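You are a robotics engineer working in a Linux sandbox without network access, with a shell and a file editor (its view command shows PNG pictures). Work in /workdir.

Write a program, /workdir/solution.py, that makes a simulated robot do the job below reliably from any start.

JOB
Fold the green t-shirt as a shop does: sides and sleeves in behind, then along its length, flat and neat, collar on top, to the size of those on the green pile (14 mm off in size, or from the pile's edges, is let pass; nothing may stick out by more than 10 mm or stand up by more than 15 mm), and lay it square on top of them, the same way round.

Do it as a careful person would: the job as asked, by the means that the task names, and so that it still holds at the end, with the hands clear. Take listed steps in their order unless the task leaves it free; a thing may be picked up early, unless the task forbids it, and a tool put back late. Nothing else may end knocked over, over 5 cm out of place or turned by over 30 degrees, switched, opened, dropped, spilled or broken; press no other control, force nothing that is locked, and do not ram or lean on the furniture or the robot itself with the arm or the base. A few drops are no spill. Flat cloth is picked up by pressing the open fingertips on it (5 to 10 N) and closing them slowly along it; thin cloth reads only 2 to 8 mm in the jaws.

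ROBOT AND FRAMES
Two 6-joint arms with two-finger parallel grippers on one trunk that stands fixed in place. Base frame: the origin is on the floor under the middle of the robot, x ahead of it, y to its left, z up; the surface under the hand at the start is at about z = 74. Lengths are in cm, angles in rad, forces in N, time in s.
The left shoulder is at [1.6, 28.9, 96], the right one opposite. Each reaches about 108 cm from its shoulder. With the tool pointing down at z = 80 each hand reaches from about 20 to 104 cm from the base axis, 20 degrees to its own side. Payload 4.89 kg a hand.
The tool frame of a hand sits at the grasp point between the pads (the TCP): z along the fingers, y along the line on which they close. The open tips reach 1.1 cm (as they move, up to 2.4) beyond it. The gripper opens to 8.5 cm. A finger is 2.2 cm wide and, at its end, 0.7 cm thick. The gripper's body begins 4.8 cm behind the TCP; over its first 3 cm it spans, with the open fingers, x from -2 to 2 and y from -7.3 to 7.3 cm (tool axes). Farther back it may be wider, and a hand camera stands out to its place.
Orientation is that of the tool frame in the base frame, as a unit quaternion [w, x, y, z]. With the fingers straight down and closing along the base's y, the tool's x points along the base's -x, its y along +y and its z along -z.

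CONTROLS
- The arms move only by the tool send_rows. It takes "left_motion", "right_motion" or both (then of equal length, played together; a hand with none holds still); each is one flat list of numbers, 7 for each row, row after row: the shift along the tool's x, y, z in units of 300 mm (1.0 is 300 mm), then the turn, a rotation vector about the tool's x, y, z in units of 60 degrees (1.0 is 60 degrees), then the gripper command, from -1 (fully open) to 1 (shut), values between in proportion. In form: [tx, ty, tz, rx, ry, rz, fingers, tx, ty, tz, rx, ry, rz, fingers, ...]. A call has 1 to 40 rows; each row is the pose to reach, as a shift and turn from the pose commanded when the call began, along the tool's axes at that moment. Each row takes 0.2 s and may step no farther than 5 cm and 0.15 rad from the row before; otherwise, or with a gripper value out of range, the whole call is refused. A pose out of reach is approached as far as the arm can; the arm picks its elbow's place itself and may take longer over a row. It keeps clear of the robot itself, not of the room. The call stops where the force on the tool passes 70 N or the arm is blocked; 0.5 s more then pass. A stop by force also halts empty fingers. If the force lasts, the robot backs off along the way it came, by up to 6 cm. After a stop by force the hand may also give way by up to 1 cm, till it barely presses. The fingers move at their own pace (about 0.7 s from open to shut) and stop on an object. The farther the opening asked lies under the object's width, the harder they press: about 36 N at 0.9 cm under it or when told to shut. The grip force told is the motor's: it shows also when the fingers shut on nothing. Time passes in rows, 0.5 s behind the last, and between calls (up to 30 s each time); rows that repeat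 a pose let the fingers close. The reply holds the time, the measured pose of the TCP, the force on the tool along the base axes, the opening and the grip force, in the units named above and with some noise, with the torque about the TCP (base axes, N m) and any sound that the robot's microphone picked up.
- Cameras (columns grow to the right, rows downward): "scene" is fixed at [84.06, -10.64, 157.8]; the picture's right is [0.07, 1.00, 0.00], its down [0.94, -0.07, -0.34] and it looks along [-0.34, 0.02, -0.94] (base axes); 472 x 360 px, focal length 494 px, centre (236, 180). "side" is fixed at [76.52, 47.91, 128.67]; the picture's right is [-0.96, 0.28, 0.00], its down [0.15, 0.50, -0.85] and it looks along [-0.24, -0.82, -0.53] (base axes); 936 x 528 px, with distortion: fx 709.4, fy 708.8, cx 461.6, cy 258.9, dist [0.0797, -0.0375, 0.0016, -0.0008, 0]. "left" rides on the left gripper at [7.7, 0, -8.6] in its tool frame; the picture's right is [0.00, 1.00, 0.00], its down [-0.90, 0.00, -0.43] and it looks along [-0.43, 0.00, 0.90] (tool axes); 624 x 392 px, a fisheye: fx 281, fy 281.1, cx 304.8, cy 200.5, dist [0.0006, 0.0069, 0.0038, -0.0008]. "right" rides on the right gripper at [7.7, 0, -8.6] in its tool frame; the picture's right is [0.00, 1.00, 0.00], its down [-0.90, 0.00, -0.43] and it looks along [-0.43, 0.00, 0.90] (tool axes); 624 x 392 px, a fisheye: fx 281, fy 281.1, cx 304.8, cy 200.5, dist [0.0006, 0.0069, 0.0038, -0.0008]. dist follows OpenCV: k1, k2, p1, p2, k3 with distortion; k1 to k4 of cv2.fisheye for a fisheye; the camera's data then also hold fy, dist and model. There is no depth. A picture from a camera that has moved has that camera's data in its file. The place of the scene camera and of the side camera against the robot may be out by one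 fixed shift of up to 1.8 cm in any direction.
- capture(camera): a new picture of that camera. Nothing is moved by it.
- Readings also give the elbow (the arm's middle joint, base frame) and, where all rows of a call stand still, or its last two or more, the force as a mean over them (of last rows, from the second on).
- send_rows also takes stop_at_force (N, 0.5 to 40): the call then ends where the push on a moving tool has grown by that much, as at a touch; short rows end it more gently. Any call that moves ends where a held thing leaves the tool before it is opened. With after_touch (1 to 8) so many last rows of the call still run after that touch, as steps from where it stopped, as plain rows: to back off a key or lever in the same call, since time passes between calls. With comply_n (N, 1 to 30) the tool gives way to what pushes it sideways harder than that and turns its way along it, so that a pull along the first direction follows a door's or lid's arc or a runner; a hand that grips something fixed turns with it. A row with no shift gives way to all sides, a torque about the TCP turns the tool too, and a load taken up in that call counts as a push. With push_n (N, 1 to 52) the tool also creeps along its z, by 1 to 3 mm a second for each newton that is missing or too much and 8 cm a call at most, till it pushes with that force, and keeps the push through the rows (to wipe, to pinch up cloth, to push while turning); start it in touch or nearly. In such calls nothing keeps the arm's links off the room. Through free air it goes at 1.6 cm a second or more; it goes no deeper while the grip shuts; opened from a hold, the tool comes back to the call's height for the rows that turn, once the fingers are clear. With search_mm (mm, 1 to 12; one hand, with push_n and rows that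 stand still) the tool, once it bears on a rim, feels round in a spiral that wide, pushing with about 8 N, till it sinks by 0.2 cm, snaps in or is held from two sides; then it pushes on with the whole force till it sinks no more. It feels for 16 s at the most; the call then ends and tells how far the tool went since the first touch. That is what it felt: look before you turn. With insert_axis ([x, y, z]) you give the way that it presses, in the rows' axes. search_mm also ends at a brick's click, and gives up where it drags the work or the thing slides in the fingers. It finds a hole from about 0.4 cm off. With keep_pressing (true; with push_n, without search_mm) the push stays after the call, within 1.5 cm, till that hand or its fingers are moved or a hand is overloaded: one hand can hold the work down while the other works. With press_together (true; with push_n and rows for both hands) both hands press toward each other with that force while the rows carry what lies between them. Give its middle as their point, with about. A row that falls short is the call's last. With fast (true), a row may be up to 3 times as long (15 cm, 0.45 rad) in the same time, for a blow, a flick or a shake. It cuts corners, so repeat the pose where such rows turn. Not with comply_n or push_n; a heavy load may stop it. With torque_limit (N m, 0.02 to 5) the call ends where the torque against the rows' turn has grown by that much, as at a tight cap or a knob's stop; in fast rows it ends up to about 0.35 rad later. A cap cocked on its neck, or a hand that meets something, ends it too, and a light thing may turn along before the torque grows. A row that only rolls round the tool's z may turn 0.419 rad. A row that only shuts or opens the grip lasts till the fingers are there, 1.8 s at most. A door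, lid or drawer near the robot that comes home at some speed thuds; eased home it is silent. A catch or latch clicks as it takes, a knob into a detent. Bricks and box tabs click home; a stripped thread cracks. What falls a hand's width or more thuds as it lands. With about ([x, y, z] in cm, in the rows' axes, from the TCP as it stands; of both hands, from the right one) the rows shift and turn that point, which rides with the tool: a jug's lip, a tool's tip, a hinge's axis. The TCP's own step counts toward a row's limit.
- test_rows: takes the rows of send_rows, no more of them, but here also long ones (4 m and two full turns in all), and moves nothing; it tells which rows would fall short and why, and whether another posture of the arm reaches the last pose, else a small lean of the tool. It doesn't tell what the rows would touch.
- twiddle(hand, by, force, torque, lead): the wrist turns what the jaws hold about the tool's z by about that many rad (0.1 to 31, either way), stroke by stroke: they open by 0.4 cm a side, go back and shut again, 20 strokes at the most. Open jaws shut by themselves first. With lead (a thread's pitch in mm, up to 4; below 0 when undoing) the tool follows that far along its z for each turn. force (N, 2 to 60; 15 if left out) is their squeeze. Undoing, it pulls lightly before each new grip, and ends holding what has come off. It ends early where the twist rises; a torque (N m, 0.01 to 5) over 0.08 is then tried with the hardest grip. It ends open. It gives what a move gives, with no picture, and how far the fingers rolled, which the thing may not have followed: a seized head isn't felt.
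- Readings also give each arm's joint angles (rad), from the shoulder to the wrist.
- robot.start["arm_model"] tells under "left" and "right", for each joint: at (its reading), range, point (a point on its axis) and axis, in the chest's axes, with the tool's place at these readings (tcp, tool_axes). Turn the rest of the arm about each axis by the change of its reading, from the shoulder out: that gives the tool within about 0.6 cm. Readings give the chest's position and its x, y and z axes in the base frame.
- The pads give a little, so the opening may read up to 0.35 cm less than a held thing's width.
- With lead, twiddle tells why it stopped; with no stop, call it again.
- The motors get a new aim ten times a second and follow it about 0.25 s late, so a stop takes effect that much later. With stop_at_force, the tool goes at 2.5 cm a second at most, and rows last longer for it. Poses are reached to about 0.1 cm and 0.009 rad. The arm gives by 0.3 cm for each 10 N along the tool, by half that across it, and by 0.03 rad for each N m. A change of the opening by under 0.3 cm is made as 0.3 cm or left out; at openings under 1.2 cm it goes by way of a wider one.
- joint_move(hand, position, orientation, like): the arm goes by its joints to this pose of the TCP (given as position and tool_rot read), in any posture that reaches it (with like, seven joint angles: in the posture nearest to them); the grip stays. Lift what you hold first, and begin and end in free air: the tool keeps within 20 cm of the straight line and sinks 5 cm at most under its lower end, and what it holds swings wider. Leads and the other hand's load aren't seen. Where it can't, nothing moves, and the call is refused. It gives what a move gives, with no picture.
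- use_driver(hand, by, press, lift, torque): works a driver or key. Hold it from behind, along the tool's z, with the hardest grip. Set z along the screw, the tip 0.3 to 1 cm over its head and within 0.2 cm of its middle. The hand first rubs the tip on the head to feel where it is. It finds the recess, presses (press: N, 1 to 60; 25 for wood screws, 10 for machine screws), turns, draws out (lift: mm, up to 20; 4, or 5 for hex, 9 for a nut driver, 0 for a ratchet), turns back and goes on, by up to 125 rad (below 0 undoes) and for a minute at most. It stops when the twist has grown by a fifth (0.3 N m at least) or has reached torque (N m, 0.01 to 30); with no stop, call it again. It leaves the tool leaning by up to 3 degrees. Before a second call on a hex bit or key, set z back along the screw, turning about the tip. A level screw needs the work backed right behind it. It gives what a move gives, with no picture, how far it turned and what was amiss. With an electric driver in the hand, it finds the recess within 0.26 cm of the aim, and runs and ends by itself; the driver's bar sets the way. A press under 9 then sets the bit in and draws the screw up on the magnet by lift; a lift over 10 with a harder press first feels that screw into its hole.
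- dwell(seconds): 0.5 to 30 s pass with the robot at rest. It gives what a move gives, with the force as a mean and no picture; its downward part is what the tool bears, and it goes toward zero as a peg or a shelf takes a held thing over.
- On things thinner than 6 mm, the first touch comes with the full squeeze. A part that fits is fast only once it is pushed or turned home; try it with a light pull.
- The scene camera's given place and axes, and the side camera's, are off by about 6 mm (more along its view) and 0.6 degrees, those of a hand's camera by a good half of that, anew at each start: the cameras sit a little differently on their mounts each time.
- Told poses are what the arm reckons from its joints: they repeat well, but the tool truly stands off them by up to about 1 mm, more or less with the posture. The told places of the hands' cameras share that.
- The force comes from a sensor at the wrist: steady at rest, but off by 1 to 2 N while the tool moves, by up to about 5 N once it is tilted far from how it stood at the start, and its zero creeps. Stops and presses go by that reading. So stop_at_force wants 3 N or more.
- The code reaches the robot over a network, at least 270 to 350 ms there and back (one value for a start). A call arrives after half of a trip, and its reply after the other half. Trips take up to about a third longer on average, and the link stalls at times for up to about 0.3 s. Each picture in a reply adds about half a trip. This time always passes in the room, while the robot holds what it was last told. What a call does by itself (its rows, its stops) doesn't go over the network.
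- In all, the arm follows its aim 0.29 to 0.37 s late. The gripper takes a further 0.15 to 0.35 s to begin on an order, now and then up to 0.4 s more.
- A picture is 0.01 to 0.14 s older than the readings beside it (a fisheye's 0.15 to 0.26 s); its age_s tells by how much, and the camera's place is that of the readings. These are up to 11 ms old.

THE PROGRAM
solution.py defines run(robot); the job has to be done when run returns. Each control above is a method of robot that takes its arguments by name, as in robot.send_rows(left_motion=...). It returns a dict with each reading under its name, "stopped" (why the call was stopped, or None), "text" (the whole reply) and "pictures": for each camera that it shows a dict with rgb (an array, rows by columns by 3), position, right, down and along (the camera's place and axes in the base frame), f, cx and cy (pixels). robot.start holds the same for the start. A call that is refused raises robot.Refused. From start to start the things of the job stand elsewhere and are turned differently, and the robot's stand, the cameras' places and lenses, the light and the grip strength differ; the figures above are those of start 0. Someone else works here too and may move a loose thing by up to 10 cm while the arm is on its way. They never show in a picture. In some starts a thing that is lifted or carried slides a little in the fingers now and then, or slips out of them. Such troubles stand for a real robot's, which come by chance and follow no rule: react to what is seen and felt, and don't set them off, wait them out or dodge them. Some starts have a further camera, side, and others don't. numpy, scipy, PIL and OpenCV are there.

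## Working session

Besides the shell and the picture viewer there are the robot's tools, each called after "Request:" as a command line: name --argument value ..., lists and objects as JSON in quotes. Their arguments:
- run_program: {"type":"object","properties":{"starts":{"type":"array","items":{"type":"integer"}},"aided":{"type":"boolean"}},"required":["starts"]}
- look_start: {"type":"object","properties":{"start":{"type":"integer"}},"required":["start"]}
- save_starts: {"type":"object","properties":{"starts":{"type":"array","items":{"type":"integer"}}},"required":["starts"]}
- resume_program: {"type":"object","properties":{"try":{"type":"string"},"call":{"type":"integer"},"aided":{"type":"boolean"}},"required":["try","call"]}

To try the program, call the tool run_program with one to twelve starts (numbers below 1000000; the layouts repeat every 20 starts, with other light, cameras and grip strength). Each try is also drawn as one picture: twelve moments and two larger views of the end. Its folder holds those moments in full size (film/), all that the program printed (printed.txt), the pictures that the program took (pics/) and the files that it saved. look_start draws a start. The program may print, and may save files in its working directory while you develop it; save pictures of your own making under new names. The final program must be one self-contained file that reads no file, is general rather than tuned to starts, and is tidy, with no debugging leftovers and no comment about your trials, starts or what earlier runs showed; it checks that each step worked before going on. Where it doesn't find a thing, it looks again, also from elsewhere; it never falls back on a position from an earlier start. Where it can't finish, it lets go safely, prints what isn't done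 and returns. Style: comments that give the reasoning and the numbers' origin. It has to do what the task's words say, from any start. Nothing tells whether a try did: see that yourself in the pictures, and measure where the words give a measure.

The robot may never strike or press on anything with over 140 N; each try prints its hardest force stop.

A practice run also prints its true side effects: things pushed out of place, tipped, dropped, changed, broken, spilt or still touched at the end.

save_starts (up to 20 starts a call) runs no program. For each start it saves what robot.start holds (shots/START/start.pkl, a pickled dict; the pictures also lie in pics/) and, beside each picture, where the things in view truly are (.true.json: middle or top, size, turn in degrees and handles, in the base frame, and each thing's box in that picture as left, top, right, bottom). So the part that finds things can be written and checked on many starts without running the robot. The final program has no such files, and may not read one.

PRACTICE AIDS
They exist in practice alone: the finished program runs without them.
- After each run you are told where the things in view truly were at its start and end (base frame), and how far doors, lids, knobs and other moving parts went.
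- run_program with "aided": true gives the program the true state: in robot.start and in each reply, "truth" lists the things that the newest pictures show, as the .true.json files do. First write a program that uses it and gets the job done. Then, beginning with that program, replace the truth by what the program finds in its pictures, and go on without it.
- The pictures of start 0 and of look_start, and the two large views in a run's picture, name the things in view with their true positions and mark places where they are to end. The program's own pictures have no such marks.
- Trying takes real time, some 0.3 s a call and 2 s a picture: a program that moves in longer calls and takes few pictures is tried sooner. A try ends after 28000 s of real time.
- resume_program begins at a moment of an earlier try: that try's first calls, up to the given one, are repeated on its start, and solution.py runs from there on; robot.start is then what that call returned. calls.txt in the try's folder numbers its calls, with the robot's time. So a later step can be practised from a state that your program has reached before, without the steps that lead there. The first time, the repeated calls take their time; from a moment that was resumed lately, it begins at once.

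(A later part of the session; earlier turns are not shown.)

View /workdir/dev/s.png

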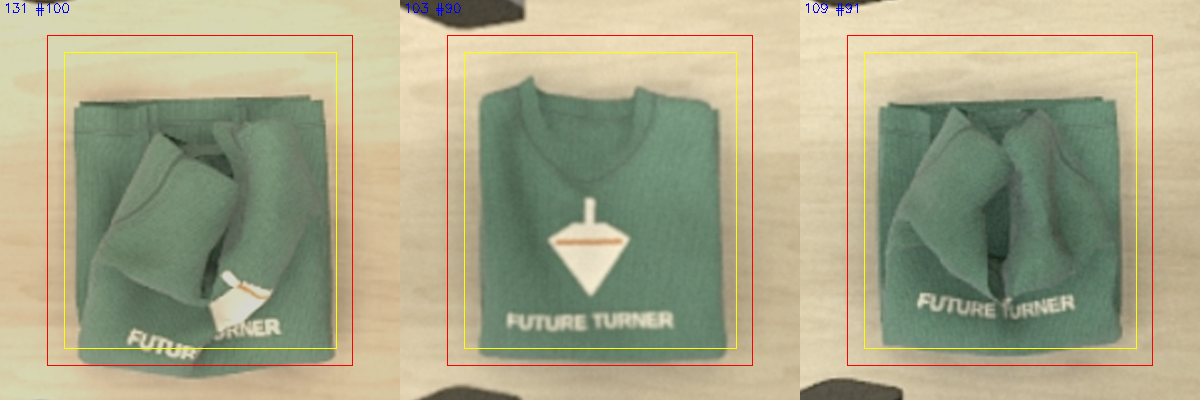

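```bash
cd /workdir && cp main.py dev/main_rock.py && cp dev/main_106.py main.py && dev/mk.sh && cmp main.py solution.py; wc -l main.py && cat dev/mk.sh && sed -n 1,330p main.py
```

```text
1025 main.py
#!/bin/bash
# mk.sh tail...: solution.py = main.py + dev tails
cd /workdir; cat main.py > solution.py; for t in "$@"; do cat dev/tail_$t.py >> solution.py; done
"""Fold the green t-shirt as a shop does and lay it square on the pile.

The shirt lies face up, and the sides have to go behind. So the steps are:
  1. turn the shirt over by its shoulders,
  2. fold in each side with its sleeve,
  3. fold the collar end over the hem, which brings the front up again, and crease the folds,
  4. carry the packet by both sides, lay it on the pile and pat it flat,
  5. measure the result against the pile.
All places come from the hands' cameras, and a new look after each step decides on the next one.
Lengths are in cm; angles are in rad, except leans and rolls, which are in degrees.
"""
from collections import Counter
from contextlib import suppress

import cv2
import numpy as np
from scipy import ndimage
from scipy.optimize import least_squares
from scipy.spatial import cKDTree
from scipy.spatial.distance import cdist
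from scipy.spatial.transform import Rotation

HANDS = ("left", "right")
SIDE = {"left": 1, "right": -1}
UP = np.array([0.0, 0.0, 1.0])
DOWN = np.diag([-1.0, 1.0, -1.0])      # the tool's axes with the fingers down, closing along y
CAMERA = np.array([7.7, 0.0, -8.6])    # the hand camera's place in the tool frame
CAMERA_AXES = ("right", "down", "along")
TABLE = 74.05                          # height of the table top
TIP, OPEN_TIP = 2.38, 1.1              # the shut and the wide-open fingertips lie this far beyond the TCP
OPEN, AJAR = 8.5, 2.2                  # the jaws' full opening, and one that just frees a pinched edge
HELD = 0.12                            # cloth reads 0.2 or more in the shut jaws, nothing reads 0


def mirrored(half):
    return np.array(half + [(s, -t) for s, t in half[::-1]], float)


# The garments' measured outlines as (s, t): s runs toward the collar, t across to the left.
# The open shirt, from the hem: hem corner, armpit, the cuff's two ends, shoulder seam, collar, back of the neck.
SHIRT = mirrored([(0, 13.5), (20.6, 13.5), (19.2, 17.3), (26.3, 21.6), (31.9, 11.7), (34.4, 5.9), (35.7, 4.65),
                  (34.7, 2.6), (34.35, 0.5)])
# A folded shirt of the pile, from its middle: round from the fold by the left side, the collar and the right side.
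FOLDED = np.array([(-8.7, 1.5), (-8.2, 5.6), (-7.55, 6.6), (-5.5, 7.4), (-1, 7.85), (3.8, 7.85), (6.6, 7.3), (7.6, 5.5),
                   (8.45, 4.6), (7.95, 3.2), (7.6, 0.5), (7.7, -1.8), (8.3, -3.5), (7.6, -4.4), (7.5, -5.8), (7, -7.2),
                   (4.5, -7.9), (-0.8, -7.9), (-7, -7.2), (-8.05, -6.2), (-8.8, -2.8)])
LENGTH, WIDTH, PILE_TOP = 17.8, 16.3, 3.95    # the pile's size over all
SHIRT_LENGTH = 35.4                    # from the hem to the collar's tips, as the camera reads it
HALF_HEM, HALF_YOKE = 7.6, 8.1         # where the side folds lie: narrower at the hem, which is to lie hidden below
LOOSE, CREASED = 2.0, 1.3              # the height at which a packet is widest, before and after it is patted
MAY_STICK_OUT, MAY_BE_OFF = 1.0, 1.4   # the task's tolerances


class Trouble(Exception):
    """A move went wrong; the step may look again and have another go."""


class GiveUp(Exception):
    """The job cannot be finished."""


# ---------------------------------------------------------------- geometry

def unit(angle):
    return np.array([np.cos(angle), np.sin(angle), 0.0])


def wrap(angle):
    return (angle + np.pi) % (2 * np.pi) - np.pi


def tip_over(toward, degrees):
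    """The turn that leans an upright thing toward a level direction."""
    return Rotation.from_rotvec(np.cross(UP, toward) * np.radians(degrees)).as_matrix()


def tool(yaw, toward=UP, degrees=0.0):
    """Fingers down and closing square to the direction yaw, then the wrist leaned toward a level direction."""
    return tip_over(toward, degrees) @ Rotation.from_rotvec(yaw * UP).as_matrix() @ DOWN


class Frame:
    """Axes on the table: s along the direction yaw, t to its left, z up from the table top."""

    def __init__(self, x, y, yaw):
        self.origin, self.yaw = np.array([x, y, TABLE]), wrap(yaw)
        self.along, self.across = unit(yaw), unit(yaw + np.pi / 2)
        self.axes = np.array([self.along[:2], self.across[:2]])

    def __call__(self, s, t, z=0.0):
        return self.origin + s * self.along + t * self.across + z * UP

    def local(self, points):
        return (np.asarray(points)[..., :2] - self.origin[:2]) @ self.axes.T

    def world(self, st):
        return self.origin[:2] + np.asarray(st) @ self.axes

    def moved(self, s, t, turn=0.0):
        return Frame(*self.world([s, t]), self.yaw + turn)

    def __repr__(self):
        return f"({self.origin[0]:.2f}, {self.origin[1]:.2f}, {np.degrees(self.yaw):.1f} deg)"


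def dense(polygon, gap):
    sides = zip(polygon, np.roll(polygon, -1, 0))
    return np.vstack([np.linspace(p, q, int(np.linalg.norm(q - p) / gap) + 1, endpoint=False) for p, q in sides])


def filled_in(shape, corners):
    """An array that is 1 inside a polygon whose corners are given as row and column."""
    return cv2.fillPoly(np.zeros(shape, np.uint8), [np.round(corners).astype(np.int32)[:, ::-1].copy()], 1)


# ---------------------------------------------------------------- the arms

class ArmModel:
    """One arm's joints, and its links as chains of balls: the robot itself doesn't keep the two hands apart."""

    def __init__(self, model, chest):
        self.moving = [i for i, (low, high) in enumerate(model["range"]) if high > low]
        self.home, self.range, points, axes = (np.array(model[key], float)[self.moving]
                                               for key in ("at", "range", "point", "axis"))
        self.points, self.axes = points + chest, axes / np.linalg.norm(axes, axis=1)[:, None]
        self.rot = Rotation.from_matrix(np.array(model["tool_axes"]).T).as_matrix()
        self.tip = np.array(model["tcp"]) + chest + TIP * self.rot[:, 2]

    def forward(self, angles):
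        """The fingertips' place, the tool's axes, and each joint's point and axis."""
        rot, shift, points, axes = np.eye(3), np.zeros(3), [], []
        turns = Rotation.from_rotvec(self.axes * (angles - self.home)[:, None]).as_matrix()
        for point, axis, turn in zip(self.points, self.axes, turns):
            points.append(rot @ point + shift)
            axes.append(rot @ axis)
            shift, rot = rot @ (point - turn @ point) + shift, rot @ turn
        return rot @ self.tip + shift, rot @ self.rot, np.array(points), np.array(axes)

    def solve(self, tip, rot, angles):
        """The joint angles for a pose, by damped least squares, and the error left (a rad counts as 20 cm)."""
        for _ in range(40):
            now, now_rot, points, axes = self.forward(angles)
            error = np.r_[tip - now, 20 * Rotation.from_matrix(rot @ now_rot.T).as_rotvec()]
            if np.linalg.norm(error) < 0.05:
                break
            jacobian = np.vstack([np.cross(axes, now - points).T, 20 * axes.T])
            step = jacobian.T @ np.linalg.solve(jacobian @ jacobian.T + 0.5 * np.eye(6), error)
            angles = np.clip(angles + step * min(1, 0.25 / np.abs(step).max()), *self.range.T)
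        return angles, np.linalg.norm(error)

    def balls(self, angles, jaw):
        """Rows of x, y, z and radius. The sizes are those of the links, housings, gripper and camera, rounded up."""
        tip, rot, (_, shoulder, elbow, wrist1, wrist2, _), _ = self.forward(angles)

        def hand(x, y, back):
            return tip + rot @ [x, y, -back]

        def housing(p, q):
            return p + 1.8 * (p - q) / np.linalg.norm(p - q), q, 4.3

        links = [(shoulder, elbow + wrist2 - wrist1, 6.0), (elbow, wrist1, 4.3), housing(wrist1, wrist2),
                 housing(wrist2, hand(0, 0, 26.6)), (hand(0, 0, 28.4), hand(0, 0, 11), 4.3),
                 (hand(0, -4.2 - jaw / 8, 10), hand(0, 4.2 + jaw / 8, 10), 2.2), (hand(-3.5, 0, 15), hand(8, 0, 12.5), 2.2)]
        links += [(hand(0, side * (jaw / 2 + 0.4), 1.2), hand(0, side * (jaw / 2 + 2), 7), 1.2) for side in (-1, 1)]
        chains = [(np.linspace(p, q, int(np.linalg.norm(q - p) / (0.6 * r)) + 2), r) for p, q, r in links]
        return np.vstack([np.c_[chain, np.full(len(chain), r)] for chain, r in chains])


class Arms:
    """Moves given as poses (fingertips' place, tool axes, jaw opening) in the base frame.

    A way point is a dict of a pose for each hand that moves; under "rows" it may ask for a least number of rows.
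    """

    def __init__(self, robot):
        self.robot, self.reply = robot, robot.start
        chest = np.array(robot.start["chest position"])
        self.models = {h: ArmModel(robot.start["arm_model"][h], chest) for h in HANDS}
        self.pose = {h: (*self.measured(h), self.opening(h)) for h in HANDS}
        self.camera_error = {h: np.zeros(6) for h in HANDS}

    def measured(self, hand):
        w, x, y, z = self.reply[hand + "_tool_rot"]
        rot = Rotation.from_quat([x, y, z, w]).as_matrix()
        return np.array(self.reply[hand + "_position"]) + TIP * rot[:, 2], rot

    def opening(self, hand):
        return self.reply[hand + "_width"]

    def paths(self, ways, step):
        """Each hand's pose for every row: at most step cm and 0.14 rad apart, within the limits of send_rows."""
        now = {h: self.pose[h] for h in HANDS if h in ways[0]}
        paths = {h: [] for h in now}
        for way in ways:
            spin = {h: Rotation.from_matrix(now[h][1].T @ way[h][1]).as_rotvec() for h in now}
            rows = max(max(np.linalg.norm(way[h][0] - now[h][0]) / step, np.linalg.norm(spin[h]) / 0.14) for h in now)
            rows = max(int(np.ceil(rows - 1e-6)), way.get("rows", 1))
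            for h, (tip, rot, jaw) in now.items():
                paths[h] += [(tip + f * (way[h][0] - tip), rot @ Rotation.from_rotvec(f * spin[h]).as_matrix(),
                              jaw + f * (way[h][2] - jaw)) for f in np.arange(1, rows + 1) / rows]
                now[h] = paths[h][-1]
        return paths

    def rehearse(self, paths):
        """The least gap between the two arms along these paths, and the most by which a pose is out of reach."""
        angles = {h: np.array(self.reply[h + "_joint angles"])[self.models[h].moving] for h in HANDS}
        balls = {h: self.models[h].balls(angles[h], self.pose[h][2]) for h in HANDS}
        gap, miss = np.inf, 0.0
        for poses in zip(*paths.values()):
            for h, (tip, rot, jaw) in zip(paths, poses):
                angles[h], error = self.models[h].solve(tip, rot, angles[h])
                balls[h], miss = self.models[h].balls(angles[h], jaw), max(miss, error)
            a, b = balls.values()
            gap = min(gap, (cdist(a[:, :3], b[:, :3]) - a[:, 3:] - b[:, 3]).min())
        return gap, miss

    def reaches(self, hand, pose):
        """Whether an arm gets to a pose with its elbow still bent by 0.35 rad, which leaves it 1 cm of reach to spare."""
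        model = self.models[hand]
        angles = np.array(self.reply[hand + "_joint angles"])[model.moving]
        for tip, rot, _ in self.paths([{hand: pose}], 9)[hand]:
            angles, error = model.solve(tip, rot, angles)
        return error < 0.1 and abs(angles[2]) > 0.35

    def rows(self, hand, path):
        tip0, rot0, _ = self.pose[hand]
        rows = [np.r_[rot0.T @ (tip - tip0 - TIP * (rot - rot0)[:, 2]) / 30,
                      Rotation.from_matrix(rot0.T @ rot).as_rotvec() / (np.pi / 3),
                      np.clip(1 - 2 * jaw / OPEN, -1, 1)] for tip, rot, jaw in path]
        return np.ravel(rows).tolist()

    def move(self, *ways, step=4.5, **options):
        paths = self.paths(ways, step)
        gap, miss = self.rehearse(paths)
        if gap < 0.3 or miss > 0.5:
            raise Trouble("the arms would meet" if gap < 0.3 else "a pose is out of reach")
        for first in range(0, len(next(iter(paths.values()))), 40):
            self.send({h: path[first:first + 40] for h, path in paths.items()}, options)

    def send(self, paths, options, again=2):
        self.reply = self.robot.send_rows(**{h + "_motion": self.rows(h, path) for h, path in paths.items()}, **options)
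        pushing = "push_n" in options
        short = not pushing and any(np.linalg.norm(self.measured(h)[0] - path[-1][0]) > 1.5 for h, path in paths.items())
        failed = self.reply["stopped"] or (short and "an arm fell short of its pose")
        for h, path in paths.items():
            self.pose[h] = path[-1]
            if failed or pushing:
                # A pushing arm stands above the pose it is told, by 0.03 cm for each newton and a little more.
                tip, rot = self.measured(h)
                self.pose[h] = (tip - 0.05 * options.get("push_n", 0) * UP, rot, path[-1][2])
        if failed and "left the tool" in failed and again:
            # Open fingers that lift off cloth are stopped as if they had lost it. And where cloth has slipped from one
            # hand, the other still has to lay it down. So the path is finished, and the step checks the jaws afterward.
            reached = np.argmin(sum(np.linalg.norm([tip - self.pose[h][0] for tip, _, _ in paths[h]], axis=1) for h in paths))
            rest = self.paths([dict(zip(paths, poses)) for poses in list(zip(*paths.values()))[reached:]], 4.5)
            self.send({h: path[:40] for h, path in rest.items()}, options, again - 1)
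        elif failed:
            raise Trouble(failed)

    def travel(self, goals):
        """Through free air to these poses: together, or one hand after the other where that leaves more room."""
        now = {h: self.pose[h] for h in goals}
        plans = [[goals]] + [[{**now, h: goals[h]}, goals] for h in goals if len(goals) > 1]
        best, room = plans[0], -np.inf
        for plan in plans:
            gap = self.rehearse(self.paths(plan, 4.5))[0]
            if gap > room + 0.5:
                best, room = plan, gap
            if room > 4:
                break
        self.move(*best)

    def picture(self, hand):
        return corrected({**self.capture(hand), "jaw": self.opening(hand)}, self.camera_error[hand])

    def capture(self, hand):
        return self.robot.capture(camera=hand)["pictures"][hand]


def resting(hand):
    return np.array([48.0, 28.0 * SIDE[hand], TABLE + 28]), DOWN, OPEN


def fingertips(place, yaw, toward=UP, lean=0.0):
    """The pose that sets the wide-open fingertips on a place. Leaned, they touch with an edge, 1.1 cm off their middle."""
    rot = tool(yaw, toward, lean)
    return place - rot @ [-1.1 * np.sign(round(rot[2, 0], 3)), 0, OPEN_TIP - TIP], rot, OPEN


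def rest(arms):
    arms.travel({h: resting(h) for h in HANDS})


def withdraw(arms):
    """From wherever a step broke off: opens the jaws a little, lifts the hands out of the cloth and takes them back."""
    def raised(hand, by):
        tip, rot, jaw = arms.pose[hand]
        return np.r_[tip[:2], max(tip[2], min(tip[2] + by, TABLE + 20))], rot, max(jaw, AJAR)

    for by in (0, 12):
        with suppress(Trouble):
            arms.move({**{h: raised(h, by) for h in HANDS}, "rows": 4}, step=2.5)
    with suppress(Trouble):
        rest(arms)


def look_from(arms, eye, rot):
    """A picture by the right hand's camera from this place, with the left arm out of the way."""
    arms.travel({"left": resting("left"), "right": (eye - rot @ CAMERA + TIP * rot[:, 2], rot, OPEN)})
    arms.move({"right": arms.pose["right"], "rows": 2})    # a picture is up to 0.26 s old
    return arms.picture("right")


def look_wide(arms, place, height=45):
    """With the tool upright the camera sees from 14 degrees behind it to the fingertips, 38 degrees ahead."""
    return look_from(arms, np.array([place[0] - 0.25 * height, place[1], TABLE + height]), DOWN)


def look_down(arms, place, z):
    """Straight down on something z high. The wrist is to the camera's left, which keeps the arm off the wall."""
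    return look_from(arms, np.array([place[0], place[1], TABLE + z + 33]), tool(np.pi / 2, unit(np.pi / 2), 25.5))


# ---------------------------------------------------------------- seeing

def corrected(pic, error):
    """The picture with its camera shifted and turned by six numbers, taken along the camera's own axes."""
    axes = np.array([pic[key] for key in CAMERA_AXES])
    turned = Rotation.from_rotvec(error[3:]).as_matrix() @ axes
    return {**pic, "position": pic["position"] + error[:3] @ axes, **dict(zip(CAMERA_AXES, turned))}
```

```bash
cd /workdir; ls dev; ls -d tries/* 2>/dev/null | tail -30; ls
```

```text
__pycache__
an.py
both.sh
cal
crop.py
dry.py
end.sh
fake.py
feas.py
fin.py
g.py
kin.py
last.sh
lib.py
m_right.png
m_scene.png
m_side.png
main_046.py
main_048.py
main_050.py
main_056.py
main_058.py
main_087.py
main_088.py
main_088pre.py
main_106.py
main_rock.py
mk.sh
mkp.py
mkr.py
mkr2.py
mont.py
o1.py
obs.py
ov.py
pile.pkl
prof.py
s.png
s1.png
seq.py
sheet.py
strip.py
t1.py
t10.py
t11.py
t12.py
t13.py
t14.py
t15.py
t2.py
t3.py
t4.py
t5.py
t6.py
t7.py
t8.py
t9.py
tail_c.py
tail_e.py
tail_l.py
tail_m.py
tail_p.py
tail_q.py
tail_r.py
tail_s.py
tail_s2.py
tail_truth.py
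tail_v.py
tail_x.py
tr.py
tv.sh
views.py
x.py
zs.py
__pycache__
core.py
dev
main.py
pics
runs
shots
solution.py
start0
```

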